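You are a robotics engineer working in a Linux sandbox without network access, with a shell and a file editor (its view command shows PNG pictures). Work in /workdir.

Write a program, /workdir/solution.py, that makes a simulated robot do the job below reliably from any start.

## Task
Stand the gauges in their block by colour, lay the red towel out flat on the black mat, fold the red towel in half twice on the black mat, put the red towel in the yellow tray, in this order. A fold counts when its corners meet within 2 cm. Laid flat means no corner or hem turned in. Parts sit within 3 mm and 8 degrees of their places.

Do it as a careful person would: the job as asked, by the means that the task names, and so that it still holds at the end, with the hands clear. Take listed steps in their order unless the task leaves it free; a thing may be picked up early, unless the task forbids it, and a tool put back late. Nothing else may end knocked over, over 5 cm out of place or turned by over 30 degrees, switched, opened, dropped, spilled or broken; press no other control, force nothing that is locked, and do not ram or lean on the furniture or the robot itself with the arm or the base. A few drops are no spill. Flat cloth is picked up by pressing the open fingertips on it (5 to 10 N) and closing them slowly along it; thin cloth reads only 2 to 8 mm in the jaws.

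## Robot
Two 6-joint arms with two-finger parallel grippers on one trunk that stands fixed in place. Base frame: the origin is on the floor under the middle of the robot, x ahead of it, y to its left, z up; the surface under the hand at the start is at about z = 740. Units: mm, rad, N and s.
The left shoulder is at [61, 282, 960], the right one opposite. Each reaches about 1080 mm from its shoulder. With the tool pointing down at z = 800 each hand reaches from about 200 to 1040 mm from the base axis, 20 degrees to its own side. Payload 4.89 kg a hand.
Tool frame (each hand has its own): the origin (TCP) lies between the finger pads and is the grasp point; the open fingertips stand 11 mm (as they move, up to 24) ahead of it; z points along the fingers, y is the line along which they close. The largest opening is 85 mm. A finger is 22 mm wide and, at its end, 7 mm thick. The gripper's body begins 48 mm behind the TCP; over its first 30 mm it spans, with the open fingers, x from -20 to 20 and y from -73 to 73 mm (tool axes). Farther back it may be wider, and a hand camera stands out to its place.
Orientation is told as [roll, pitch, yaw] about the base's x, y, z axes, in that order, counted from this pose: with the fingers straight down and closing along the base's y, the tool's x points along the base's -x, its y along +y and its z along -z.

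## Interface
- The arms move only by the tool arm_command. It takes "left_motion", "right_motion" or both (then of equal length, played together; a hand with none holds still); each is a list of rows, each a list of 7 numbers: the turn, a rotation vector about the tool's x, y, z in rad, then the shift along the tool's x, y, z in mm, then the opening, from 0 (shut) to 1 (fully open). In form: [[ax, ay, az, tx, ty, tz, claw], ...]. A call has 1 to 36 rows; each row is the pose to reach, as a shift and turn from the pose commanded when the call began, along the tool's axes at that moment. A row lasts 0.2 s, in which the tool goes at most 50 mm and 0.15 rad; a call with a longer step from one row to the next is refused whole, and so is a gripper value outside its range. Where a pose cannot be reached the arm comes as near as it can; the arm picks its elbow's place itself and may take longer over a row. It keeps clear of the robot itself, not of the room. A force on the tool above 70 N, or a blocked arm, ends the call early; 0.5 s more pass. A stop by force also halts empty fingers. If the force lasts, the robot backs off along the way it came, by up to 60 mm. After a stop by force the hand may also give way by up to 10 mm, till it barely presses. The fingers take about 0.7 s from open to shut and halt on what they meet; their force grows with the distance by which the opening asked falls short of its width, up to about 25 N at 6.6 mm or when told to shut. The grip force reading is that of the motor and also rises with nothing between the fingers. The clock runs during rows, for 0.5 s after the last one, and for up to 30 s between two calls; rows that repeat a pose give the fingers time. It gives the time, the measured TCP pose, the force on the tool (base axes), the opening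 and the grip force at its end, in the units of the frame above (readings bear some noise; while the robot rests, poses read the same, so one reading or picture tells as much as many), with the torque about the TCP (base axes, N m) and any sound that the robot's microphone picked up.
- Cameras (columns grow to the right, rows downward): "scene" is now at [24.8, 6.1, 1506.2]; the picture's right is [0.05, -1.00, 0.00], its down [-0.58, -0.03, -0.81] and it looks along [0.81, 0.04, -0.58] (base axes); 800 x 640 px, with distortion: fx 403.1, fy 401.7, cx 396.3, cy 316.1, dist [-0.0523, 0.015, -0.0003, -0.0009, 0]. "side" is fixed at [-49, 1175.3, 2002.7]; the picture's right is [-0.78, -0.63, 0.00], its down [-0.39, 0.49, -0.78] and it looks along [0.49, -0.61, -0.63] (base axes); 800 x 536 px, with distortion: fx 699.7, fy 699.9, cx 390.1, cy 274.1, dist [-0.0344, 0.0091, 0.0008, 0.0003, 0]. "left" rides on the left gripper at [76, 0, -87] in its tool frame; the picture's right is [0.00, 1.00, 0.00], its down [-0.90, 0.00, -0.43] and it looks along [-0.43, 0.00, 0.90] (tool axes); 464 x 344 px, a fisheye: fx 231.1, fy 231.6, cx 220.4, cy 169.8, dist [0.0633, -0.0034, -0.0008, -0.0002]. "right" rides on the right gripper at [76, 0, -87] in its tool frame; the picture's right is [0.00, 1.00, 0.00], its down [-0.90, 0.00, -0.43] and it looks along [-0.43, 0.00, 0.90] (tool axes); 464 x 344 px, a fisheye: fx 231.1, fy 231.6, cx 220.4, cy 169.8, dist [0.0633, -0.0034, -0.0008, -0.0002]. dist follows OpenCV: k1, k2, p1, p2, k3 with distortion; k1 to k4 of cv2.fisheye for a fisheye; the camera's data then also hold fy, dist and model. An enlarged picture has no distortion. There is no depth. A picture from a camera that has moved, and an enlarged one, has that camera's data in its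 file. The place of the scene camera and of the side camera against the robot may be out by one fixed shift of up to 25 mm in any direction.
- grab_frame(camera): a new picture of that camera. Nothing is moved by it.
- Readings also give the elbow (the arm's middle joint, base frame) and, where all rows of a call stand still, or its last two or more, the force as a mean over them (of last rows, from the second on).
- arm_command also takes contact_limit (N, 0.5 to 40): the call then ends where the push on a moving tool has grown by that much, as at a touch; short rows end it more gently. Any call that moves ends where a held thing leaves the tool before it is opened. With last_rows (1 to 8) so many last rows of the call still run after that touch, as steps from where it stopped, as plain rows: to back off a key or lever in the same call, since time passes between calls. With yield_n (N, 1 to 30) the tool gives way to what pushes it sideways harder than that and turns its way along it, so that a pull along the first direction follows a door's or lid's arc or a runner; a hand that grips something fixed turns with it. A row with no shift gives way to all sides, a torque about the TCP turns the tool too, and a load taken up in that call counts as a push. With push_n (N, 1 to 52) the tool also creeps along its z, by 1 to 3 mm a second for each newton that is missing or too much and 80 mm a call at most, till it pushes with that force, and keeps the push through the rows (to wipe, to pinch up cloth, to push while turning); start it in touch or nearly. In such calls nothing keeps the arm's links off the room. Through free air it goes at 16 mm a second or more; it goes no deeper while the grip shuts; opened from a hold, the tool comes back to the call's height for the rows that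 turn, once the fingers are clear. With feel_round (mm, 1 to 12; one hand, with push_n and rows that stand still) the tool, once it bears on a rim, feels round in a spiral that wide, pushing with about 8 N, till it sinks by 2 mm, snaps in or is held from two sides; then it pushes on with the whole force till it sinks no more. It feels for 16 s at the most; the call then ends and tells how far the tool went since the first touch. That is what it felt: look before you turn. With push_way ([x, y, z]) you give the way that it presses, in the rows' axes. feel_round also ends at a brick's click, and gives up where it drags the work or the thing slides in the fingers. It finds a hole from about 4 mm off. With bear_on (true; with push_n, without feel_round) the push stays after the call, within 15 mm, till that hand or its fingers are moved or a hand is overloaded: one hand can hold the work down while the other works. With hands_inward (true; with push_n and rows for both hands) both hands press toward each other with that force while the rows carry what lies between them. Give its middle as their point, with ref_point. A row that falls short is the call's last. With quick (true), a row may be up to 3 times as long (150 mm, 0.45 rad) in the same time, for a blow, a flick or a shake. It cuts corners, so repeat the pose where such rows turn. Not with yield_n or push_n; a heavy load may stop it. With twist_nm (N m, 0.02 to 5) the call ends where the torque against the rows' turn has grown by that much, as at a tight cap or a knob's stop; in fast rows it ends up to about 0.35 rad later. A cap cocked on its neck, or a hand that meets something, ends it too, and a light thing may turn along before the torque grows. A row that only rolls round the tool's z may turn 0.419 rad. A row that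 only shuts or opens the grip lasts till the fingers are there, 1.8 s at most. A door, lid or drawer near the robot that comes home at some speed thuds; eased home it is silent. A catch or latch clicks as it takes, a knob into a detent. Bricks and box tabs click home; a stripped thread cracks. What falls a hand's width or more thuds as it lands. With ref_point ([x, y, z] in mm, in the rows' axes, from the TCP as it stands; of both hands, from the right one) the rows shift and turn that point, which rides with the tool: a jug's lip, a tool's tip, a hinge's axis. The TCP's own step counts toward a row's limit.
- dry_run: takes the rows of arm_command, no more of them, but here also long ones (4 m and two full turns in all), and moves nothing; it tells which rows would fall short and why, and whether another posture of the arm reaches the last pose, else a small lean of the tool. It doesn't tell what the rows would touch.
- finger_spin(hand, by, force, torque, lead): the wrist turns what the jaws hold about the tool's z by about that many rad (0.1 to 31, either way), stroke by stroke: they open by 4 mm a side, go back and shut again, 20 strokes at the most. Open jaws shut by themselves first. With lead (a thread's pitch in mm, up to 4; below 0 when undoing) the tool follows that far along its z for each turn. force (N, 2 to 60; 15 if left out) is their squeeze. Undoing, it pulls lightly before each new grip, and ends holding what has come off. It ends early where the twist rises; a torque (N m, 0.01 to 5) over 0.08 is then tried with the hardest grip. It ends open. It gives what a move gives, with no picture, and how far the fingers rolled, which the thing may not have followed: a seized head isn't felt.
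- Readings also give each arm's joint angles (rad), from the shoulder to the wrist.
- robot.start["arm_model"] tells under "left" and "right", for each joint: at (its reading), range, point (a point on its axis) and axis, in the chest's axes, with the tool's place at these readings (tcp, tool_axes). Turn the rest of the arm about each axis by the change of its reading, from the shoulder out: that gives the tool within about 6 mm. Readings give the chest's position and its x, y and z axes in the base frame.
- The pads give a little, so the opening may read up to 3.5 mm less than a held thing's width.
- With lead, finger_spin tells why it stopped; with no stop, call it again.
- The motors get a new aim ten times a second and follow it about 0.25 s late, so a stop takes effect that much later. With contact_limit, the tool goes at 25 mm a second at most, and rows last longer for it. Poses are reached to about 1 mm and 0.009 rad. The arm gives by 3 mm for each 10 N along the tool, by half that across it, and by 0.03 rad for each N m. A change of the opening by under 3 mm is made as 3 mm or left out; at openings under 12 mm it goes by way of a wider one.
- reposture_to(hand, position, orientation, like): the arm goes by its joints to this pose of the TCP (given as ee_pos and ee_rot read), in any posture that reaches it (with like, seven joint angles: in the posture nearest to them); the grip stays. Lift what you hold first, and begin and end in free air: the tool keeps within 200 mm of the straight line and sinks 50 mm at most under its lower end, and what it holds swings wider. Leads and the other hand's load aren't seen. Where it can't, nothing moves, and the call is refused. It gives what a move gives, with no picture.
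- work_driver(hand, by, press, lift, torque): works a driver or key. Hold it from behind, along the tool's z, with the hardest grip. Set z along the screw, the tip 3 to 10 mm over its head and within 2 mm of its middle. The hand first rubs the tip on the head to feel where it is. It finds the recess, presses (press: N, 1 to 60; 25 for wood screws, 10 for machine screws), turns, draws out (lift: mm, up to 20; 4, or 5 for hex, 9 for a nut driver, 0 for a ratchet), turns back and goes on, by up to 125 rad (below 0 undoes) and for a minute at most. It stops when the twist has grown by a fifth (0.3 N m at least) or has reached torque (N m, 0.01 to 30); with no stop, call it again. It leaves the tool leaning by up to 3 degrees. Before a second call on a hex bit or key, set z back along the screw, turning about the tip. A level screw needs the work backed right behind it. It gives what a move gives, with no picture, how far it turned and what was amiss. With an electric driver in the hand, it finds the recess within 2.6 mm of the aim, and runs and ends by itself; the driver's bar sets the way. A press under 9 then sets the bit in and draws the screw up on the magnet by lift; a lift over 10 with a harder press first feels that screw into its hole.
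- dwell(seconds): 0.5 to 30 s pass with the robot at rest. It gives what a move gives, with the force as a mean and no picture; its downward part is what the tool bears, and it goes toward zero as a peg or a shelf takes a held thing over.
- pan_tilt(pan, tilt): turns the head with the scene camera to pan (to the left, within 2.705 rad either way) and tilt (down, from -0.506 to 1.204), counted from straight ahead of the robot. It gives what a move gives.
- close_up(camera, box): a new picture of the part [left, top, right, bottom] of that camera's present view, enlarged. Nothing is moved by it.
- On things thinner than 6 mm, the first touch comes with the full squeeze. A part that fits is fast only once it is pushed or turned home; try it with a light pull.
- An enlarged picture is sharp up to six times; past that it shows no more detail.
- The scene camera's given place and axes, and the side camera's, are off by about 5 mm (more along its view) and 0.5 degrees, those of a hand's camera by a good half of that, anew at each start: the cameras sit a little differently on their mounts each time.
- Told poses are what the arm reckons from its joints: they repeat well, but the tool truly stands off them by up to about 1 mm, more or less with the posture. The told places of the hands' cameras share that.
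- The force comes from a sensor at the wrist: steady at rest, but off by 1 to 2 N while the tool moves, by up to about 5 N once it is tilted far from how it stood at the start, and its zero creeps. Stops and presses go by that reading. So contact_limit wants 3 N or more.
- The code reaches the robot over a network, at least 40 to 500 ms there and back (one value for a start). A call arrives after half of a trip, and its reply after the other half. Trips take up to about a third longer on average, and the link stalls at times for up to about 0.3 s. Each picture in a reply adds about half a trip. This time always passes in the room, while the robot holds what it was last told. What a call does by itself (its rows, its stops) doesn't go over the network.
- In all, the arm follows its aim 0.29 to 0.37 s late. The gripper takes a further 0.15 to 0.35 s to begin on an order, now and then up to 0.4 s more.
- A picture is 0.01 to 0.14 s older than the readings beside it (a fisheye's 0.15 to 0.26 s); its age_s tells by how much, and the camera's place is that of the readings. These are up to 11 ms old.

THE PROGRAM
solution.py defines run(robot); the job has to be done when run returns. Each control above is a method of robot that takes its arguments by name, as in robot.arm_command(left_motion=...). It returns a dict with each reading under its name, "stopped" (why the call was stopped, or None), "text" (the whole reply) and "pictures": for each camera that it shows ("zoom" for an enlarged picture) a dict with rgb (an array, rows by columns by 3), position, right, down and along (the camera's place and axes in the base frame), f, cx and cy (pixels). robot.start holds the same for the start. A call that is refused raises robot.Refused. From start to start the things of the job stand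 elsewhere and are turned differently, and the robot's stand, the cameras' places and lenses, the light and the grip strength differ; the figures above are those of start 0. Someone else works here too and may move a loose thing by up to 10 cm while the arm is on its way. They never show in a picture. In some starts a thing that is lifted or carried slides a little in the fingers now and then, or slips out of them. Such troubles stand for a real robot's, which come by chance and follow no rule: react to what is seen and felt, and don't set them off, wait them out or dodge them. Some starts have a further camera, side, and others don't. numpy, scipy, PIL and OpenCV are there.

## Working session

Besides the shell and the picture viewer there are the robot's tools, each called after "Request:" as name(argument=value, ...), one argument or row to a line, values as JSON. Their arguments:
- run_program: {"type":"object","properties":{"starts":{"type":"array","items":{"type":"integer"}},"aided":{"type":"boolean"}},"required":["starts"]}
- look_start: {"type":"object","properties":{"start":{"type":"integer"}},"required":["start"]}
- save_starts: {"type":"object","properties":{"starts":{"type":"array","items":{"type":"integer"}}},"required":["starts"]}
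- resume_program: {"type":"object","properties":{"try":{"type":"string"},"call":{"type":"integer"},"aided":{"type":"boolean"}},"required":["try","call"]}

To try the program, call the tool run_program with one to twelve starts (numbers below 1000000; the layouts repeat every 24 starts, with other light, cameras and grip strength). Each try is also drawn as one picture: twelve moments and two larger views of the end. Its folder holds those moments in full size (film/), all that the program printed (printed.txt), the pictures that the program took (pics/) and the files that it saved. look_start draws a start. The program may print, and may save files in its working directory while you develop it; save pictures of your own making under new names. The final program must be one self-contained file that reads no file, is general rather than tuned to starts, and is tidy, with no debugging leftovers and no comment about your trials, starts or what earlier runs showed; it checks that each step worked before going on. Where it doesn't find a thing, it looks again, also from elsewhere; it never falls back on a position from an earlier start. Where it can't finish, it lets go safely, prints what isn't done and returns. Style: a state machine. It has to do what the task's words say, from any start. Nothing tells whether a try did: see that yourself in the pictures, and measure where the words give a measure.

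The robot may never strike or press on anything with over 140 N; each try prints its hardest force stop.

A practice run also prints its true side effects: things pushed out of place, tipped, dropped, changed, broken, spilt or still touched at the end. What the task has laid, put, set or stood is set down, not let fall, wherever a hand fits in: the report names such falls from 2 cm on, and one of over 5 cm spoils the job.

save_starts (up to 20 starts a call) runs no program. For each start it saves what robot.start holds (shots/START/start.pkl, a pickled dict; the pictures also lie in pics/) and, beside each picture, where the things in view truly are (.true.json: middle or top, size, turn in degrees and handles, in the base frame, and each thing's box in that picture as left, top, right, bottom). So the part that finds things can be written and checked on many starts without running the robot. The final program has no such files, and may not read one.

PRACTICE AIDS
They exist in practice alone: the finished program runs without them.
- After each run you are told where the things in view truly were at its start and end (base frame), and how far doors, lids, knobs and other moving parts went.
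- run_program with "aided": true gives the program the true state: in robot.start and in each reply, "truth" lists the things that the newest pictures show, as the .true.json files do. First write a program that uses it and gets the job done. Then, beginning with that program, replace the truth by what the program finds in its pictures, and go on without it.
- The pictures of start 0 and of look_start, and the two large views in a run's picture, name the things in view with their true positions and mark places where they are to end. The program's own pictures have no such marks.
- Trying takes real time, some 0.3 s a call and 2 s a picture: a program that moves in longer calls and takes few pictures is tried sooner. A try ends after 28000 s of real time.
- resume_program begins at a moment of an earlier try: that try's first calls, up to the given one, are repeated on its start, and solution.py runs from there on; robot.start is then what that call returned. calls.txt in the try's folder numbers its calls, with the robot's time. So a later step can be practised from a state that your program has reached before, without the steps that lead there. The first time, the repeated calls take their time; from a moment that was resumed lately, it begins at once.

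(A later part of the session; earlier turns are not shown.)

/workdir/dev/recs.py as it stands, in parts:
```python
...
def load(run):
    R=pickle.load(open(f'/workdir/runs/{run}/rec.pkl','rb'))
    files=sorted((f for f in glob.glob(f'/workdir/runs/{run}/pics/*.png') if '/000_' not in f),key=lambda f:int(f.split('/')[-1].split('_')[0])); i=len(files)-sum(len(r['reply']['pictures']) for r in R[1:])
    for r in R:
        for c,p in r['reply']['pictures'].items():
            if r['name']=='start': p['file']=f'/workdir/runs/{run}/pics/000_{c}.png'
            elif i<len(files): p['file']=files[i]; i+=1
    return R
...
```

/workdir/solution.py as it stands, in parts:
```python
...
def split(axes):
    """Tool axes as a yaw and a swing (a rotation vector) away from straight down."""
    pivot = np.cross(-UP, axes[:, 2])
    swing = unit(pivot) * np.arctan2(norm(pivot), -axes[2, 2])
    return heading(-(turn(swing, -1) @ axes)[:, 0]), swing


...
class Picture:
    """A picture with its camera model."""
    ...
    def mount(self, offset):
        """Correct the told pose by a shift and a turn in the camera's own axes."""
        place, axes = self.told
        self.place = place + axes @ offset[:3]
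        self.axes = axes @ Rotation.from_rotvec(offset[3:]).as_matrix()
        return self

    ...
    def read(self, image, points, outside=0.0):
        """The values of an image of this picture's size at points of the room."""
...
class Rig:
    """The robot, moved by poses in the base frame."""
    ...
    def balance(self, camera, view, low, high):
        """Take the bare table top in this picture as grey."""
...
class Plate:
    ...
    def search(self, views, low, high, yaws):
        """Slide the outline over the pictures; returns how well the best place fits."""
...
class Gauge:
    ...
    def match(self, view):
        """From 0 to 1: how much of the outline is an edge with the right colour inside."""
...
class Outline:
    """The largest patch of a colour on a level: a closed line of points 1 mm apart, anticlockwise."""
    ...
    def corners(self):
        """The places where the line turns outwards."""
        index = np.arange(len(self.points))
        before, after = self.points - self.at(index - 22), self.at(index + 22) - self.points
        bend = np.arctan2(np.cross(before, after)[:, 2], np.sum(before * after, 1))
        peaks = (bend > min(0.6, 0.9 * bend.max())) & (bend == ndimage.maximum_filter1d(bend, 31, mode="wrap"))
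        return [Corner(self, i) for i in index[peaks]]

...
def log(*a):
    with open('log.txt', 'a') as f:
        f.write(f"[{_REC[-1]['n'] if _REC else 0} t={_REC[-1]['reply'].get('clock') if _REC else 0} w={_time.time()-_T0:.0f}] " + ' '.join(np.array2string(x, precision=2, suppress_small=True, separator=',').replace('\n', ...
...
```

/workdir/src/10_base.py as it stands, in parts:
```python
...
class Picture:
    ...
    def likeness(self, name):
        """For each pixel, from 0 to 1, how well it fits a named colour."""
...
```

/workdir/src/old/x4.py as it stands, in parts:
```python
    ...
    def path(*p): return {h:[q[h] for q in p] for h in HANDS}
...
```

```bash
cd /workdir; cat src/30_gauge_work.py
```

```text
# ---------------------------------------------------------------- working with the gauges

class Grasp:
    """A way to take a gauge: the tool's pose and opening, and how the gauge then sits in the tool."""

    def __init__(self, gauge, place, axes, opening, endwise=False):
        self.place, self.axes, self.opening, self.endwise = place, axes, opening, endwise
        self.colour = gauge.colour
        self.centre = axes.T @ (gauge.centre - place)
        self.axis = axes.T @ gauge.axis
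        self.exit = unit(UP - axes[:, 2]) if gauge.tilt > 0.1 else UP

    def upright_at(self, tip, yaw):
        """The tool's pose that holds the gauge upright with the end of its pin at tip."""
        axes = tool(yaw, np.arctan2(-self.axis[0], -self.axis[2]))
        return tip + UP * TIP - axes @ self.centre, axes


class GaugeWork:
    """Brings the six gauges into the block with the left hand."""

    hand = "left"

    def __init__(self, rig):
        self.rig = rig
        self.block, self.stand = new_block(), None
        self.gauges = {}
        self.attempts = dict.fromkeys(COLOURS, 0)

    @property
    def plates(self):
        return [self.block] + [self.stand] * (self.stand is not None)

    def hole(self, colour):
        return self.block.holes()[COLOURS.index(colour)]

    def seated(self, colour):
        gauge = self.gauges.get(colour)
        if gauge is None or gauge.tilt > 0.14:
            return False
        off = gauge.centre - UP * HANDLE_HALF - self.hole(colour)
        return norm(off[:2]) < 4 and abs(off[2]) < 3

    # -- looking

    def view(self, target, half, distance, yaw=0.0, slant=0.0):
        """A close picture of a box around the target; the camera slants as the arm's reach needs."""
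        for slant in slant + np.arange(8) * 0.1:
            place, axes = viewpoint(target, distance, yaw, slant)
            if spare_reach(self.hand, place, axes) > 8:
                break
        self.rig.travel(self.hand, place, axes, FULL_OPEN, height=min(890.0, max(place[2], 860.0)), settle=2)
        return self.rig.zoom(self.hand, box_around(target, half))

    def overview(self, shift=0.0):
        middle = vec(self.block.top[0] - 135, self.block.top[1] + 20, TABLE + 15)
        views = []
        for side in (-1, 1):
            place, axes = viewpoint(middle + (shift, side * 85, 0), 390, 0.0, 0.12)
            self.rig.travel(self.hand, place, axes, FULL_OPEN, settle=2)
            views.append(self.rig.zoom(self.hand, box_around(middle, np.array([190, 190, 0]))))
        return views, middle[:2] - (215, 220), middle[:2] + (215, 220)

    def find_block(self, scene):
        """Find the block from the head, then measure it and the hand camera from close by."""
        rig, block = self.rig, self.block
        if block.search([scene], (620, -100), (1000, 700), np.arange(-6, 6) * np.pi / 12) < 0.25:
            raise Retry("the gauge block is not in sight")
        views, low, high = self.overview()
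        rig.balance(self.hand, views[0], low, high)
        rig.balance(self.hand, views[1], low, high)
        block.search(views[:1], block.top[:2] - 60, block.top[:2] + 60, np.arange(-18, 18) * np.pi / 36)
        rim = np.array([way(a) for a in np.arange(12) * np.pi / 6])

        def ring_match(yaw):
            block.yaw = yaw
            return sum(views[0].read(views[0].likeness(c), hole + rim * (radius - 1.5)).mean()
                       for c, hole, radius in zip(COLOURS, block.holes(), block.radii))
        block.yaw = max((block.yaw, wrap(block.yaw + np.pi)), key=ring_match)
        close = [self.view(block.top, np.array([48, 72, 0]), 220, yaw, slant)
                 for yaw, slant in ((1.2, 0.3), (0, 0.75), (0, 0.2), (-1.2, 0.3))]
        rig.seat[self.hand], spread = calibrate(views + close, block)
        log('block', block.top, block.yaw * 1000, 'seat', rig.seat[self.hand] * [1, 1, 1, 57, 57, 57], spread)

    def survey(self):
        """Find the stand and the gauges that are not seated; what is missing is looked for from other places."""
        self.gauges = {c: gauge for c, gauge in self.gauges.items() if self.seated(c)}
        for shift in (0.0, 70.0, -90.0):
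            views, low, high = self.overview(shift)
            self.find_stand(views, low + 60, high - 60)
            wide = 90 * (shift != 0)
            for colour in COLOURS:
                if colour not in self.gauges:
                    gauge = find_gauge(colour, views, low - wide, high + wide, self.plates)
                    if gauge:
                        self.gauges[colour] = gauge
                    log('survey', colour, *describe(self.rig, gauge))
            if len(self.gauges) == len(COLOURS):
                break

    def check_block(self):
        """Look at the block from two sides; tells whether every gauge is seen to stand in its hole."""
        views = [self.view(self.block.top + UP * 20, np.array([42, 66, 20]), 250, yaw, 0.35) for yaw in (-0.8, 0.8)]
        for colour in COLOURS:
            self.gauges[colour] = Gauge(colour, self.hole(colour) + UP * HANDLE_HALF, UP).sharpen(views)
            log('check', colour, *describe(self.rig, self.gauges[colour]))
            if self.gauges[colour].score < 0.35 or not self.seated(colour):
                del self.gauges[colour]
        return len(self.gauges) == len(COLOURS)

    def find_stand(self, views, low, high):
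        stand = new_stand()
        fit = stand.search(views, low, high, np.arange(-18, 18) * np.pi / 36)
        self.stand = stand if fit > 0.35 else None
        seen = refine_stand(views, stand) if self.stand else None
        log('stand', fit, stand.top, stand.yaw, seen, truth(None, 'drip stand'))

    def locate(self, colour, views, near):
        gauge = find_gauge(colour, views, near[:2] - 40, near[:2] + 40, self.plates)
        log('locate', colour, *describe(self.rig, gauge))
        if gauge is None:
            raise Retry(f"the {colour} gauge is no longer where it was")
        self.gauges[colour] = gauge
        return gauge

    # -- planning

    def clearance(self, points, ignore=None):
        """How far points stay from the things on the table, and from the card behind the block."""
        low = points[points[:, 2] < TABLE + 110]
        things = self.plates + [g for c, g in self.gauges.items() if c != ignore]
        gaps = [thing.distance(low).min() for thing in things] if len(low) else []
        return min(gaps + [self.block.top[0] + 125 - points[:, 0].max(), 30.0])

    def room(self, place, axes, opening, exit_way, ignore, load=None):
        """The clearance of the hand at a pose and on its way out; below zero if it cannot be there."""
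        away = place + exit_way * 60
        spare = min(spare_reach(self.hand, p, axes) for p in (place, away, vec(away[:2], 890)))
        if spare < 8:
            return spare - 58
        points = hand_points(opening) @ axes.T + place
        if min(points[:, 2].min() - 0.5, arm_posture(self.hand, place, axes)[2][:, 2].min() - 75) < TABLE:
            return -40.0
        if load is not None:
            points = np.vstack([points, load])
        return self.clearance(np.vstack([points + exit_way * d for d in (0, 8, 18, 35)]), ignore)

    def upright_grasps(self, gauge):
        flat = heading(gauge.axes[:, 0])
        for yaw in wrap(flat + np.arange(8) * np.pi / 4):
            for lean in (0.17, 0.0):
                axes = tool(yaw, lean)
                place = gauge.centre - UP * 1.5 - axes[:, 2] * tip_ahead(20)
                place -= way(yaw) * (-10 * np.tan(lean))
                for opening in (40.0, 30.0):
                    yield Grasp(gauge, place, axes, opening), 1.2 * abs(yaw) + 3 * (lean == 0) + (opening < 40)

    def tilted_grasps(self, gauge):
        """Grasps across the handle from which a turn of the hand brings the gauge upright."""
        for side in (1, -1):
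            yaw = wrap(heading(gauge.axis * side))
            for final in np.radians((10, 25, 38, 50, 60, 68)):
                for final in (final, -final):
                    lean = final - side * gauge.tilt
                    if abs(lean) > 0.95 or final * side < -0.2:
                        continue
                    axes = tool(yaw, lean)
                    for along, opening in ((4, 36.0), (9, 36.0), (4, 28.0), (9, 28.0)):
                        place = self.reach_down(gauge.centre + gauge.axis * along, gauge, axes)
                        yield Grasp(gauge, place, axes, opening), (
                            4 * abs(abs(final) - min(0.87, gauge.tilt / 2)) + (opening < 36) + (along > 4))

    def reach_down(self, spot, gauge, axes, width=20.0):
        """The tool's place that has the pads at this spot, as deep as the ground lets the fingertips go."""
        under = [p.top[2] for p in self.plates if p.distance(vec(gauge.centre[:2], TABLE)) < 0]
        place = spot - axes[:, 2] * (tip_ahead(width) - 11)
        lowest = place[2] + axes[2, 2] * tip_ahead(width) - 11 * abs(axes[2, 0])
        return place + UP * max(0.0, (under[0] if under else TABLE) + 2.6 - lowest)

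    def shifting_grasps(self, gauge):
        """Grasps from straight above, across or end to end, that serve to lay a gauge down elsewhere."""
        for quarter in range(4):
            axes = tool(wrap(heading(gauge.axis) + quarter * np.pi / 2))
            if quarter % 2 == 0:
                for along, opening in ((0, 36.0), (0, 27.0), (10, 27.0), (-10, 27.0)):
                    place = self.reach_down(gauge.centre + gauge.axis * along, gauge, axes)
                    yield Grasp(gauge, place, axes, opening), abs(along) / 10 + (opening < 36)
            elif abs(gauge.axis[2]) < 0.2:
                for aside in (0, 3, -3, 6, -6):
                    for opening in (74.0, 68.0):
                        spot = gauge.centre - gauge.axis * PIN_LENGTH / 2 + axes[:, 0] * aside
                        place = self.reach_down(spot, gauge, axes, 58.0)
                        yield Grasp(gauge, place, axes, opening, True), 2 + abs(aside) / 4 + (opening < 74) / 2

    def best_grasp(self, gauge, candidates, usable=lambda grasp: True):
        """The grasp with the most room for the least cost, and its room."""
        rated = []
        for grasp, cost in candidates:
            room = self.room(grasp.place, grasp.axes, grasp.opening, grasp.exit, gauge.colour)
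            rated.append((min(room, 7.0) * 1.5 - cost, room, grasp))
        rated.sort(key=lambda r: -r[0])
        return next(((grasp, room) for _, room, grasp in rated[:12] if usable(grasp)), (None, -50.0))

    def best_yaw(self, grasp, hole):
        """The hand's yaw for standing the held gauge in a hole, and the room that it leaves."""
        handle = hole + UP * (HANDLE_HALF + 1) + Gauge.CORNERS * [1, 1, 0.99]
        best = (-np.inf, 0.0, -50.0)
        for yaw in sorted(np.arange(-7, 8) * np.pi / 8, key=abs):
            if 7.0 - abs(yaw) <= best[0]:
                break
            place, axes = grasp.upright_at(hole - UP * PIN_LENGTH, yaw)
            room = self.room(place, axes, 32.0, UP, grasp.colour, handle + UP * 7)
            best = max(best, (min(room, 7.0) - abs(yaw), yaw, room))
        return best[1:]

    def best_rest(self, grasp):
        """An open hole of the drip stand and a yaw for standing the held gauge there, with the room."""
        options = []
        for i, hole in enumerate(self.stand.holes() if self.stand else []):
            others = [g.distance(hole + UP * 20) for c, g in self.gauges.items() if c != grasp.colour]
            if min(others, default=99) > 20:
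                yaw, room = self.best_yaw(grasp, hole)
                options.append((min(room, 7.0) - abs(yaw) - hole[0] / 100, i, yaw, room))
        return max(options)[1:] if options else (None, 0.0, -50.0)

    def plan(self, gauge):
        """What to do with a gauge next: (kind of move, grasp, room)."""
        if gauge.tilt < 0.1:
            hole = self.hole(gauge.colour)
            grasp, room = self.best_grasp(gauge, self.upright_grasps(gauge),
                                          lambda g: self.best_yaw(g, hole)[1] > 1.5)
            return "seat", grasp, room
        grasp, room = self.best_grasp(gauge, self.tilted_grasps(gauge), lambda g: self.best_rest(g)[2] > 3)
        if room > 2:
            return "raise", grasp, room
        other, other_room = self.best_grasp(gauge, self.shifting_grasps(gauge))
        return ("shift", other, other_room - 3) if other_room > room else ("raise", grasp, room - 3)

    def choose(self):
        """The gauge to handle next: leaning ones, then standing ones, then lying ones, given room."""
        def rank(gauge):
            kind = 0 if 0.1 < gauge.tilt < 1.2 else 1 if gauge.tilt <= 0.1 else 2
            return self.attempts[gauge.colour] // 4, kind, -self.hole(gauge.colour)[0]
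        waiting = sorted((g for c, g in self.gauges.items() if not self.seated(c) and self.attempts[c] < 10),
                         key=rank)
        rooms = []
        for gauge in waiting:
            kind, grasp, room = self.plan(gauge)
            log('choose', gauge.colour, kind, room)
            if room > 2:
                return gauge
            rooms.append(room if grasp else -np.inf)
        return waiting[int(np.argmax(rooms))] if rooms and max(rooms) > -12 else None

    # -- handling

    def holds(self):
        return self.rig.width(self.hand) > 13

    def carry(self, place, axes):
        self.rig.travel(self.hand, place, axes, settle=2)
        if not self.holds():
            raise Retry("the gauge has slipped from the fingers")
        if norm(self.rig.measured(self.hand)[0] - place) > 4:
            self.rig.travel(self.hand, place, axes, settle=2)

    def pick(self, gauge):
        """Measure the gauge from close by and take it; returns the kind of move and the grasp."""
        rig, hand, colour = self.rig, self.hand, gauge.colour
        self.attempts[colour] += 1
        half = np.array([42, 42, 25])
        kind, grasp, _ = self.plan(gauge)
        yaw = np.clip(split(grasp.axes)[0], -1.6, 1.6) if grasp else 0.0
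        views = [self.view(gauge.centre, half, 225, yaw, 0.0)]
        if kind != "seat":
            side = wrap(heading(gauge.axis) + np.pi / 2, np.pi)
            views.append(self.view(gauge.centre, half, 260, side, 0.6))
            gauge = self.locate(colour, views, gauge.centre)
            kind, grasp, _ = self.plan(gauge)
        if grasp is None:
            raise Retry(f"there is no room to take the {colour} gauge")
        rig.travel(hand, grasp.place + grasp.exit * 55, grasp.axes, grasp.opening, settle=3)
        views.append(rig.zoom(hand, box_around(gauge.centre, half * 0.8)))
        before, gauge = gauge, self.locate(colour, views, gauge.centre)
        if norm(gauge.centre - before.centre) > 8 or gauge.match(views[-1]) < 0.25:
            raise Retry(f"the {colour} gauge has moved")
        place = grasp.place + (gauge.centre - before.centre) * [1, 1, kind != "seat" and gauge.tilt < 1.2]
        if kind == "seat":
            place[2] += gauge.centre[2] - before.centre[2]
        axes = grasp.axes
        log('pick', colour, kind, place, np.degrees(split(axes)[0]), np.degrees(norm(split(axes)[1])), grasp.opening)
        rig.trim(hand, place + grasp.exit * (32 if kind == "seat" else 25), axes)
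        if rig.go(hand, place, step=5, contact_limit=5)["stopped"]:
            short = (rig.measured(hand)[0] - place) @ grasp.exit
            log('stopped short', short, rig.force(hand))
            rig.go(hand, rig.aim[hand][0] + grasp.exit * (1.5 if short < 4 else 45), step=15)
            if short >= 4:
                raise Retry(f"the fingers met something on their way to the {colour} gauge")
        rig.move({hand: [(None, None, w) for w in np.linspace(grasp.opening, 54 if grasp.endwise else 15, 6)[1:]]
                  + [(None, None, 0.0)]}, settle=3)
        held = Grasp(gauge, *rig.measured(hand), grasp.opening, grasp.endwise)
        width = rig.width(hand)
        log('gripped', width, rig.now['left_grasp_force'], rig.force(hand), held.centre, held.axis)
        if not (54 < width < 63 if grasp.endwise else 15 < width < 23):
            self.release(grasp.opening, grasp.exit)
            raise Retry(f"the fingers did not close on the {colour} gauge")
        held.centre[1] *= grasp.endwise
        del self.gauges[colour]
        rig.go(hand, rig.aim[hand][0] + grasp.exit * 32, step=12)
        return kind, held

    def release(self, opening, exit_way=UP):
        rig, hand = self.rig, self.hand
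        rig.squeeze(hand, opening, 4)
        rig.go(hand, rig.aim[hand][0] + exit_way * 45, step=15)

    def insert(self, held, hole, yaw, slack):
        """Lower the pin into a hole until the handle bears; feel for the hole if the pin meets the rim."""
        rig, hand = self.rig, self.hand
        rim, axes = held.upright_at(hole, yaw)
        down = (axes.T @ -UP).tolist()

        def depth():
            return rim[2] - rig.measured(hand)[0][2]

        rig.trim(hand, rim + UP * 4, axes)
        stopped = rig.go(hand, rim - UP * 6, step=1.5, contact_limit=4)["stopped"]
        log('enter', depth(), rig.force(hand), stopped and stopped[:40])
        if stopped and depth() < 5 and self.holds():
            reply = rig.move({hand: [HOLD] * 3}, push_n=8, feel_round=4 + slack, push_way=down)
            rig.aim[hand] = rig.measured(hand)
            log('felt', depth(), rig.measured(hand)[0] - rim, rig.force(hand), reply['text'][-300:].replace('\n', '|'))
        for limit in (6, 12):
            if 3 < depth() < PIN_LENGTH - 1.5 and self.holds():
                rig.go(hand, vec(rig.aim[hand][0][:2], rim[2] - PIN_LENGTH - 4), step=3, contact_limit=limit)
                log('down', depth(), rig.force(hand))
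        return depth()

    def seat(self, held):
        rig, hand, colour = self.rig, self.hand, held.colour
        hole = self.hole(colour)
        yaw, _ = self.best_yaw(held, hole)
        self.carry(*held.upright_at(hole + UP * 16, yaw))
        view = rig.zoom(hand, box_around(hole + UP * 22, np.array([28, 28, 30])))
        i = COLOURS.index(colour)
        ring = find_circle(view, view.likeness(colour), hole, self.block.radii[i])
        log('ring', None if ring is None else ring - hole, 'truth', *describe(rig, None, colour))
        if ring is not None:
            hole = ring
        depth = self.insert(held, hole, yaw, 0)
        self.finish(held, hole, depth)

    def finish(self, held, hole, depth):
        """Let go of a gauge that is in its hole; lay down one that is not."""
        if not self.holds():
            raise Retry("the gauge has slipped from the fingers")
        if depth < 9:
            self.rig.go(self.hand, self.rig.aim[self.hand][0] + UP * 25, step=10)
            self.shift(held)
            raise Retry(f"the {held.colour} gauge did not go into its hole")
        self.release(32.0)
        self.gauges[held.colour] = Gauge(held.colour, hole + UP * HANDLE_HALF, UP)
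        log('placed', *describe(self.rig, self.gauges[held.colour]))

    def raise_up(self, held):
        i, yaw, _ = self.best_rest(held)
        if i is None:
            return self.seat(held)
        hole = self.stand.holes()[i]
        self.carry(*held.upright_at(hole + UP * 16, yaw))
        self.finish(held, hole, self.insert(held, hole, yaw, 2))

    def shift(self, held):
        """Lay or stand the held gauge on a free part of the table, as it sits in the fingers."""
        rig, hand = self.rig, self.hand
        spots = level_grid(self.block.top[:2] - (265, 90), self.block.top[:2] + (-225, 130), 15, TABLE + 10)
        ring = np.array([way(a) * r for a in np.arange(8) * np.pi / 4 for r in (20, 45)])
        spot = max(spots.reshape(-1, 3), key=lambda s: self.clearance(s + ring) - norm(s - spots.mean((0, 1))) / 50)
        if held.endwise:
            axes = tool()
        elif abs(held.axis[2]) > 0.8:
            axes = held.upright_at(spot, 0.0)[1]
        else:
            axes = tool(np.pi / 2, np.arctan2(held.axis[2] * np.sign(held.axis[0]), abs(held.axis[0])))
        axis = axes @ held.axis
        centre = vec(spot[:2], TABLE + max(HANDLE_FLAT, TIP * abs(axis[2])))
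        place = centre - axes @ held.centre
        self.carry(place + UP * 14, axes)
        rig.go(hand, place - UP * 8, step=2.5, contact_limit=3.5)
        rig.go(hand, rig.aim[hand][0] + UP * 0.8)
        self.release(76.0 if held.endwise else 36.0)
        self.gauges[held.colour] = Gauge(held.colour, centre, axis)

    def handle(self, gauge):
        kind, held = self.pick(gauge)
        {"seat": self.seat, "raise": self.raise_up, "shift": self.shift}[kind](held)
```

```bash
cd /workdir; python3 dev/brief.py 031 | cut -c1-700; for s in 29 47 43 36; do echo == $s; grep -E "outline left (0.9|1.0)|quad" runs/031_start$s/log.txt | sed -e 's/ t=[0-9.None]* w=[0-9]*//' -e 's/  */ /g' | grep -A1 "outline" | grep -v '^--' | sed -e 's/quad.*len/len/' -e 's/rough.*//' | paste - - | cut -c1-190; done
```

```text
29 [1914s] T378 T366 T312 SW3.6/240 77:L=0.78 T416 SW3.9/276 108:L=0.91 114:S=0.97 120:S=0.98 126:S=0.99 HEM 140:L=0.88 146:S=1.00 152:S=1.00 158:S=1.01 164:S=1.01
30 [2096s] T408 SW7.9/243 54:L=0.80 T394 T338 T351 SW3.3/256 107:L=0.60 T341 T386 T380 SW8.1/254 160:L=0.46
31 [2332s] T311 T415 56:L=0.79 T381 T351 T386 SW8.8/256 109:L=0.76 T362 T368 T352 SW3.0/272 162:L=0.46
33 [2540s] T289 T363 T397 SW4.4/228 76:L=0.68 T343 T397 T403 SW5.7/342 129:L=0.21 T377 T354 T405 SW7.3/251 182:L=0.85
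34 [1978s] T401 SW1.3/305 54:L=0.91 60:S=1.01 70:ONCE=50 HEM 84:L=0.92 90:S=0.96 96:S=1.01 106:ONCE=42 HEM 120:L=0.91 126:S=0.96 132:S=1.01 142:ONCE=6 w2.0/3.5 159:TWICE=24 164:TWICE=24 sc3.10 172:AT RIM=20 174:IN TRA=20 179:STOWED=20 CYCLE DONE
36 [2840s] T378 T400 SW1.6/303 65:L=0.89 71:S=0.98 77:S=1.00 87:ONCE=7 w2.3/2.3 104:TWICE=24 109:TWICE=24 sc3.60 117:AT RIM=12 119:IN TRA=10 124:STOWED=11 CYCLE DONE T323 T399 T407 SW1.4/291 180:L=0.89 186:S=0.96 192:S=1.00 198:S=1.00 204:S=1.01 214:ONCE=22 w2.0/2.6 231:TWICE=41 236:TWICE=41 sc2.60 244:AT RIM=38 246:IN TRA=22 251:STOWED=22 CYCLE DONE
39 [2622s] T400 SW2.3/290 54:L=0.91 60:S=0.95 66:S=1.00 76:ONCE=4 w7.3/5.3 93:TWICE=45 98:TWICE=45 sc3.30 106:AT RIM=18 108:IN TRA=18 113:STOWED=19 CYCLE DONE T201 T326 T403 SW1.5/306 169:L=0.90 175:S=0.94 181:S=0.97 187:S=1.00 197:ONCE=7 w2.0/3.5 214:TWICE=26 219:TWICE=26 sc3.30 227:AT RIM=21 229:IN TRA=21 234:STOWED=21 CYCLE DONE
41 [2436s] T387 T400 T409 SW6.3/277 76:L=0.89 82:S=0.90 88:S=0.96 94:S=0.99 104:ONCE=9 w2.0/1.6 121:TWICE=62 T187 T336 T341 SW3.0/253 174:L=0.87 180:S=0.96
43 [2646s] T360 T383 T371 SW6.6/237 77:L=0.43 T406 SW2.1/276 116:L=0.47 T251 T398 T391 SW8.1/264 169:L=0.84 175:S=0.96 181:S=0.98 187:S=1.01 193:S=0.99
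44 [2248s] T402 SW1.2/303 54:L=0.91 60:S=0.95 66:S=1.02 76:ONCE=6 w2.1/0.0 83:!miss T415 SW1.4/311 121:L=0.90 127:S=1.01 133:S=1.01 143:ONCE=5 w7.6/2.3 160:TWICE=90 165:TWICE=90 sc3.20 173:AT RIM=43 175:IN TRA=39 180:STOWED=40 CYCLE DONE
45 [2461s] T199 T331 T314 SW7.9/249 76:L=0.72 HEM 90:L=0.92 98:S=1.01 108:ONCE=10 w2.0/3.6 125:TWICE=53 T195 T419 SW2.1/319 167:L=0.87 173:S=0.91 179:S=0.94 185:S=0.96 191:S=0.96
47 [2661s] T383 T403 SW3.2/261 65:L=0.77 T399 T399 T415 SW5.9/254 119:L=0.71 T383 T399 T410 SW3.5/293 172:L=0.91 178:S=0.96 184:S=1.01 190:S=1.02 196:S=1.02 206:ONCE=18 w7.9/3.3 223:TWICE=42
== 29
[108] outline left 0.91 True | [[615,115,741],[647,-176,743],[955,-156,743],[902,127,743]] 0.91	[108] len [322.,305.,324.,309.] gap [18.,12.,16., 4.] bulge 14.56 
[114] outline left 0.97 True | [[626,131,743],[647,-174,743],[956,-161,743],[918,133,743]] 0.97	[114] len [334.,329.,320.,315.] gap [25., 7.,10., 3.] bulge 16.85 
[120] outline left 0.98 True | [[688,177,743],[661,-130,743],[977,-158,743],[974,141,744]] 0.97	[120] len [335.,326.,320.,318.] gap [24., 5., 6., 3.] bulge 15.48 
[126] outline left 0.99 True | [[711,185,743],[674,-120,743],[998,-160,743],[995,142,743]] 0.99	[126] len [334.,325.,319.,326.] gap [22., 5., 7., 1.] bulge 14.96 
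[146] outline left 1.00 True | [[668,166,743],[638,-156,743],[957,-183,743],[971,126,743]] 0.99	[146] len [332.,331.,328.,319.] gap [18., 5., 3., 1.] bulge 12.38 
[152] outline left 1.00 True | [[684,170,743],[650,-152,748],[976,-184,743],[987,122,743]] 1.0	[152] len [328.,331.,329.,327.] gap [17., 5., 1., 1.] bulge 11.64 
[158] outline left 1.01 True | [[708,167,743],[674,-155,748],[1000,-188,743],[1010,121,743]] 1.0	[158] len [330.,331.,327.,326.] gap [17., 5., 1., 1.] bulge 10.62 
[164] outline left 1.01 True | [[673,172,743],[637,-152,744],[964,-186,743],[977,123,743]] 1.0	[164] len [331.,331.,329.,329.] gap [18., 2., 2., 1.] bulge 12.87 
== 47
[172] outline left 0.91 True | [[923,-122,752],[925,192,743],[644,192,743],[639,-128,744]] 0.89	[172] len [324.,302.,331.,292.] gap [8.,5.,0.,2.] bulge 7.34 
[178] outline left 0.96 True | [[1014,-86,750],[986,209,743],[705,233,748],[691,-89,752]] 0.94	[178] len [312.,311.,332.,331.] gap [16., 3., 5., 0.] bulge 12.70 
[184] outline left 1.01 True | [[973,-101,750],[984,212,743],[664,232,746],[650,-88,752]] 1.0	[184] len [330.,330.,327.,329.] gap [12., 0., 1., 1.] bulge 7.55 
[190] outline left 1.02 True | [[1006,-103,749],[1005,212,743],[694,232,747],[682,-92,753]] 1.0	[190] len [332.,331.,330.,329.] gap [12., 2., 2., 2.] bulge 8.42 
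[196] outline left 1.02 True | [[966,-104,749],[978,218,743],[655,233,746],[642,-90,753]] 1.0	[196] len [331.,331.,329.,330.] gap [7.,1.,2.,1.] bulge 5.06 
== 43
[175] outline left 0.96 True | [[994,247,743],[956,-54,743],[647,-58,743],[676,243,763]] 0.96	[175] len [323.,323.,321.,328.] gap [ 1.,11., 3.,13.] bulge 13.34 
[181] outline left 0.98 True | [[1017,245,743],[990,-60,743],[680,-66,743],[698,243,763]] 0.97	[181] len [325.,324.,328.,330.] gap [ 2.,13., 4.,12.] bulge 14.15 
[187] outline left 1.01 True | [[996,252,743],[981,-64,743],[657,-66,743],[672,252,760]] 1.0	[187] len [327.,326.,330.,332.] gap [ 1., 6., 1.,10.] bulge 6.58 
[193] outline left 0.99 True | [[1021,249,743],[997,-55,743],[683,-63,743],[699,253,760]] 0.99	[193] len [326.,323.,328.,332.] gap [ 3., 5., 2.,12.] bulge 10.85 
== 36
[71] outline left 0.98 True | [[660,147,743],[653,-170,743],[977,-186,743],[985,137,743]] 0.98	[71] len [328.,325.,328.,318.] gap [2.,2.,7.,2.] bulge 5.44 
[77] outline left 1.00 True | [[694,152,743],[677,-172,743],[1002,-188,743],[1017,136,743]] 1.0	[77] len [328.,330.,328.,326.] gap [2.,5.,4.,2.] bulge 4.09 
[186] outline left 0.96 True | [[982,-188,743],[966,135,743],[650,124,743],[674,-174,766]] 0.96	[186] len [329.,314.,317.,322.] gap [3.,3.,8.,3.] bulge 9.98 
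[192] outline left 1.00 True | [[1003,-187,743],[996,136,743],[669,132,747],[693,-178,766]] 0.99	[192] len [328.,331.,326.,326.] gap [ 3., 2.,14., 1.] bulge 14.31 
[198] outline left 1.00 True | [[1021,-188,743],[1016,136,743],[689,134,747],[711,-175,766]] 1.0	[198] len [329.,331.,326.,326.] gap [ 3., 3.,15., 0.] bulge 14.56 
[204] outline left 1.01 True | [[982,-190,743],[977,137,743],[650,134,747],[662,-183,762]] 1.0	[204] len [331.,330.,329.,328.] gap [4.,0.,6.,2.] bulge 6.96 
```

```bash
cd /workdir; cat dev/recs.py dev/u1.py dev/ed.py dev/strip.py; ls runs | grep -E '^03[01]' | tr '\n' ' '
```

```text
import pickle,glob,sys,cv2,numpy as np
def load(run):
    R=pickle.load(open(f'/workdir/runs/{run}/rec.pkl','rb'))
    files=sorted((f for f in glob.glob(f'/workdir/runs/{run}/pics/*.png') if '/000_' not in f),key=lambda f:int(f.split('/')[-1].split('_')[0])); i=len(files)-sum(len(r['reply']['pictures']) for r in R[1:])
    for r in R:
        for c,p in r['reply']['pictures'].items():
            if r['name']=='start': p['file']=f'/workdir/runs/{run}/pics/000_{c}.png'
            elif i<len(files): p['file']=files[i]; i+=1
    return R
def pic(r,Picture,c=None):
    p=dict(r['reply']['pictures'][c] if c else next(iter(r['reply']['pictures'].values())))
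    p['rgb']=cv2.imread(p['file'])[...,::-1].copy() if p.get('rgb') is None else cv2.imdecode(p['rgb'],1)
    return Picture(p)
def things(r):
    t=r['reply'].get('truth') or []
    t=t.get('things',[]) if isinstance(t,dict) else t
    return {x['name']:x for x in t}
"""per lay: how far the held points are from own corners"""
import sys,glob,re,numpy as np
np.set_printoptions(linewidth=200)
for d in sorted(glob.glob(f'/workdir/runs/{sys.argv[1]}_start*')):
    L=open(d+'/log.txt').read().split('\n'); out=[]; held={}; state=''
    for l in L:
        m=re.match(r'\[(\d+) t=\S+ w=(\d+)\] (.*)',l)
        if not m: continue
        n,w,t=m.groups()
        if t.startswith('STATE'): state=t[6:]
        if t.startswith('pinched') and state=='open_towel' and '|' in t:
            C=np.array(eval(t.split('| ')[1].rsplit(' ',1)[0]),float)
            for h,p,wd in re.findall(r"\('(\w+)', array\((\[.*?\])\), ([\d.]+)\)",t):
                p=np.array(eval(p)); dd=np.linalg.norm(C-p,axis=1); held[h]=(int(dd.argmin()),int(dd.min()),wd); out.append(f"{h[0].upper()}{dd.argmin()}:{dd.min():.0f}/{wd}")
        elif t.startswith('tail'): out.append('T'+t.split()[1][:3])
        elif t.startswith('hem options'): out.append('SW')
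        elif t.startswith('stretched'): out.append('sp'+t.split()[1][:3])
        elif t.startswith('outline') and state=='lay_towel' and 'True' in t: print(d.split('start')[1],n,' '.join(out),'=>',t.split()[2]); out=[]
def sub(f,a,b):
    f=F.get(f,f); s=open(f).read(); assert s.count(a)>=1,(f,a); open(f,'w').write(s.replace(a,b,1))
def cut(f,a,b,new):
    f=F.get(f,f); s=open(f).read(); i=s.index(a); j=s.index(b,i) if b else len(s); open(f,'w').write(s[:i]+new+s[j:])
F=dict(B='src/10_base.py',GV='src/20_gauge_vision.py',G='src/30_gauge_work.py',V='src/40_towel_vision.py',H='src/50_towel_work.py',W='src/55_towel_work.py',J='src/60_job.py')
"""strip.py out cols size run[:first[:last]] ... : zoom pictures labelled with the call number"""
import sys,cv2,numpy as np; sys.path.insert(0,'/workdir/dev'); import recs
out,cols,size=sys.argv[1],int(sys.argv[2]),int(sys.argv[3]); tiles=[]
for a in sys.argv[4:]:
    p=a.split(':'); R=recs.load(p[0]); lo=int(p[1]) if len(p)>1 and p[1] else 1; hi=int(p[2]) if len(p)>2 else 10**6; row=[]
    for r in R[lo:hi+1]:
        z=r['reply']['pictures'].get('zoom')
        if z and 'file' in z:
            im=cv2.imread(z['file']); h,w=im.shape[:2]; im=im[:,(w-h)//2:(w+h)//2]
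            if r['args']['camera']!='scene': im=im[::-1,::-1]
            im=cv2.resize(im,(size,size),interpolation=cv2.INTER_AREA)
            cv2.putText(im,f"{p[0].split('start')[1]}:{r['n']}{r['args']['camera'][0]}",(2,14),0,0.5,(0,0,0),3); cv2.putText(im,f"{p[0].split('start')[1]}:{r['n']}{r['args']['camera'][0]}",(2,14),0,0.5,(0,255,255),1); row.append(im)
    tiles+=row
tiles+=[np.zeros_like(tiles[0])]*(-len(tiles)%cols)
cv2.imwrite(out,np.vstack([np.hstack(tiles[i:i+cols]) for i in range(0,len(tiles),cols)]))
030_start24 030_start25 030_start26 030_start27 030_start28 030_start32 030_start35 030_start37 030_start38 030_start40 030_start42 030_start46 031_start29 031_start30 031_start31 031_start33 031_start34 031_start36 031_start39 031_start41 031_start43 031_start44 031_start45 031_start47 
```

```bash
cd /workdir; cat > dev/h1.py <<'EOF'
"""poor lays: outline corners and truth"""
import sys,glob,re,numpy as np,cv2,pickle; sys.path[:0]=['/workdir','/workdir/dev']
import recs, solution as S
S.log=lambda *a:None
out=[]
for run in sorted(sum((glob.glob(f'/workdir/runs/{r}_start*') for r in sys.argv[1:]),[])):
    name=run.split('/')[-1]; R=recs.load(name); L=open(run+'/log.txt').read()
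    seat=np.array(eval(re.search(r'seat (\[.*?\])',L).group(1)))/[1,1,1,57,57,57]
    my=float(re.search(r"'top': \[850.0, (.*?),",L).group(1)); state=''; white=None
    for l in L.split('\n'):
        m=re.match(r'\[(\d+) t=\S+ w=(\d+)\] (.*)',l)
        if not m: continue
        n,w,t=m.groups(); n=int(n)
        if t.startswith('STATE'): state=t[6:]
        if t.startswith('outline left') and state=='lay_towel' and 'True' in t:
            z=dict(R[n]['reply']['pictures']['zoom']); z['rgb']=cv2.imread(z['file'])[:,:,::-1]; v=S.Picture(z).mount(seat)
            rig=type('r',(),{'white':{'left':np.full(3,140.)}})(); S.Rig.balance(rig,'left',v,(600,my-400),(1100,my+400))
            C=np.array(eval(t.split('| ')[1].rsplit(' ',1)[0]),float)
            o=S.Outline(v,'towel',np.array([560,my-280]),np.array([1120,my+280])); img=v.read(v.rgb,o.grid)
            out.append((name,n,my,o,C,img))
pickle.dump(out,open('/workdir/dev/lays.pkl','wb')); print(len(out))
EOF
python3 dev/h1.py 030 031
cat > dev/h2.py <<'EOF'
import sys,pickle,numpy as np,cv2; sys.path[:0]=['/workdir','/workdir/dev']
import solution as S
L=pickle.load(open('/workdir/dev/lays.pkl','rb')); tiles=[]
for name,n,my,o,C,img in L:
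    a=o.area/328**2
    if a>0.86: continue
    im=np.ascontiguousarray(img[::-1,::-1,::-1]); im=np.clip(im*1.3,0,255).astype(np.uint8)
    px=lambda p:(int(my+280-p[1]),int(1120-p[0]))
    for c in o.corners():
        if c.flaw<4: cv2.putText(im,'%.1f'%c.flaw,px(c.place),0,0.8,(0,255,255),2)
    for c in C: cv2.circle(im,px(c),6,(0,255,0),2)
    cv2.putText(im,f'{name[2]}_{name[-2:]}:{n} {a:.2f}',(50,85),0,0.9,(255,255,255),2)
    tiles.append(cv2.resize(im[55:525,45:515],(235,235),interpolation=cv2.INTER_AREA))
print(len(tiles)); tiles+=[np.zeros_like(tiles[0])]*(-len(tiles)%7)
cv2.imwrite('/workdir/dev/v.png',np.vstack([np.hstack(tiles[i:i+7]) for i in range(0,len(tiles),7)]))
EOF
python3 dev/h2.py
```

```text
50
27
```

View /workdir/dev/v.png

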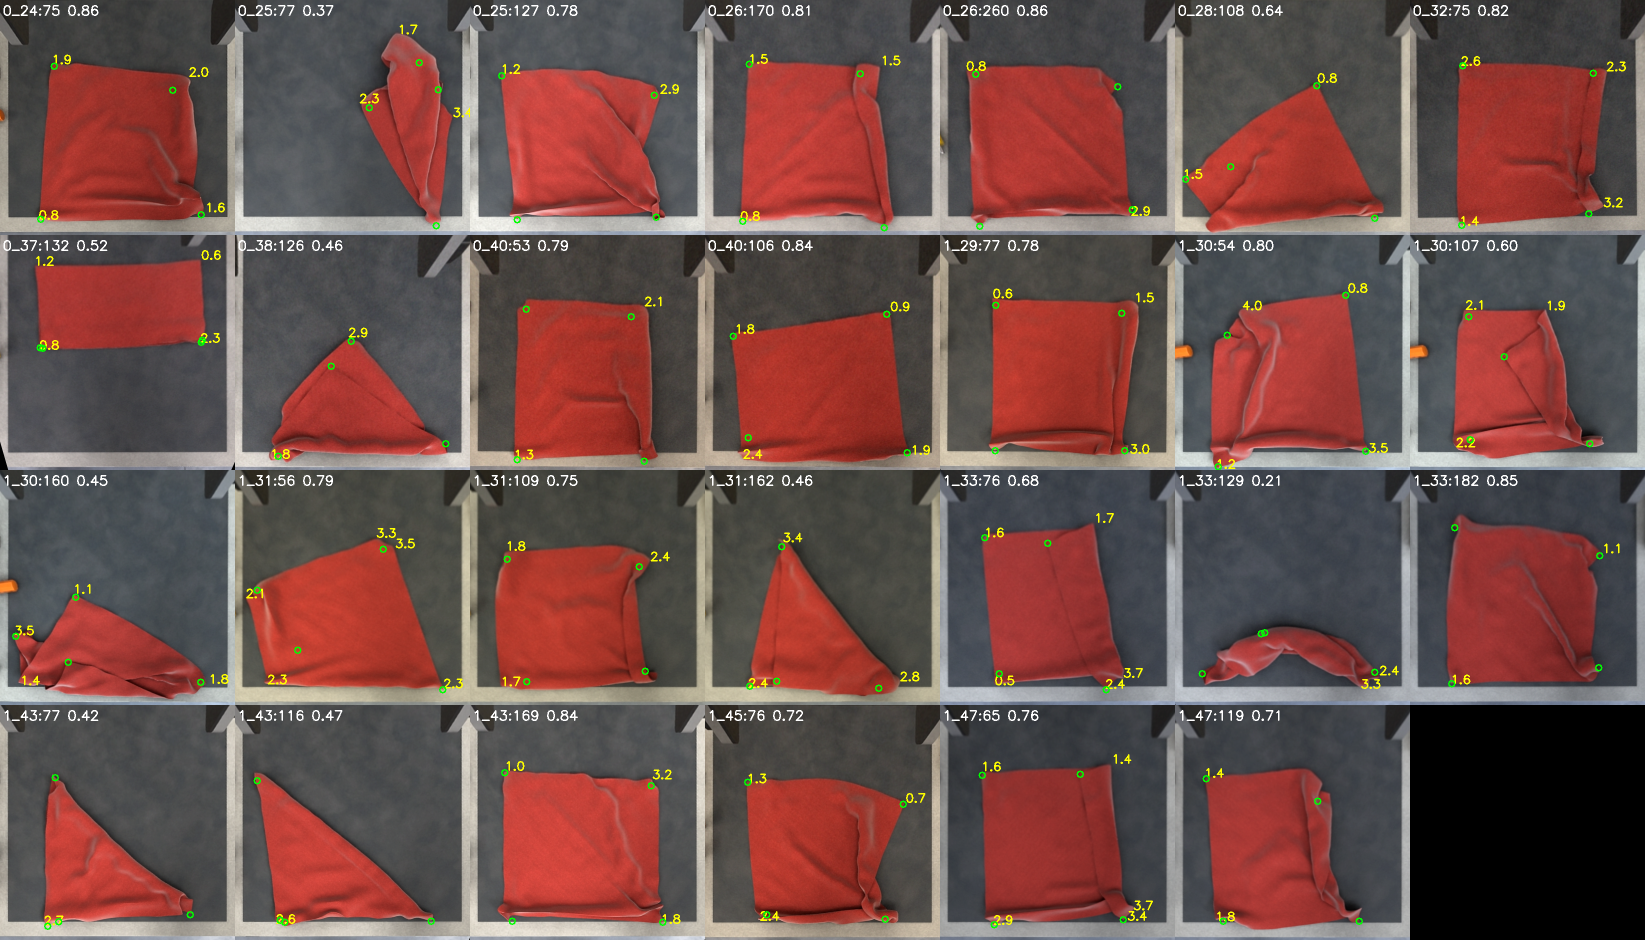

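```bash
cd /workdir; cat > dev/h3.py <<'EOF'
"""hanging silhouettes"""
import sys,glob,re,numpy as np,cv2,pickle; sys.path[:0]=['/workdir','/workdir/dev']
import recs, solution as S
tiles=[]
for run in sorted(sum((glob.glob(f'/workdir/runs/{r}_start*') for r in sys.argv[1:]),[])):
    name=run.split('/')[-1]; R=recs.load(name); L=open(run+'/log.txt').read()
    my=float(re.search(r"'top': \[850.0, (.*?),",L).group(1)); cur=None
    for l in L.split('\n'):
        m=re.match(r'\[(\d+) t=\S+ w=(\d+)\] (.*)',l)
        if not m: continue
        n,w,t=m.groups(); n=int(n)
        if t.startswith('stretched'):
            z=R[n+1]['reply']['pictures'].get('zoom')
            if not z: continue
            z=dict(z); z['rgb']=cv2.imread(z['file'])[:,:,::-1]; v=S.Picture(z)
            zz,yy=np.meshgrid(np.arange(1160,740,-2.),np.arange(my+210,my-210,-2.),indexing='ij'); g=np.stack([np.full_like(zz,780),yy,zz],-1)
            a=(v.read(v.likeness('towel'),g)>0.5).sum()*4/328**2
            cur=(float(t.split()[1]),a,v.read(v.rgb,g)[...,::-1].copy())
        if t.startswith('outline left') and cur and 'True' in t:
            im=cur[2]; lay=float(t.split()[2])
            for th,c in ((3,(0,0,0)),(1,(0,255,255))): cv2.putText(im,f'{name[-2:]}:{n} s{cur[0]:.0f} a{cur[1]:.2f} L{lay:.2f}',(2,12),0,0.42,c,th)
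            tiles.append((lay,im)); cur=None
tiles=[t[1] for t in sorted(tiles,key=lambda t:t[0])]; print(len(tiles)); tiles+=[np.zeros_like(tiles[0])]*(-len(tiles)%8)
cv2.imwrite('/workdir/dev/v.png',np.vstack([np.hstack(tiles[i:i+8]) for i in range(0,len(tiles),8)]))
EOF
python3 dev/h3.py 030 031
```

```text
50
```

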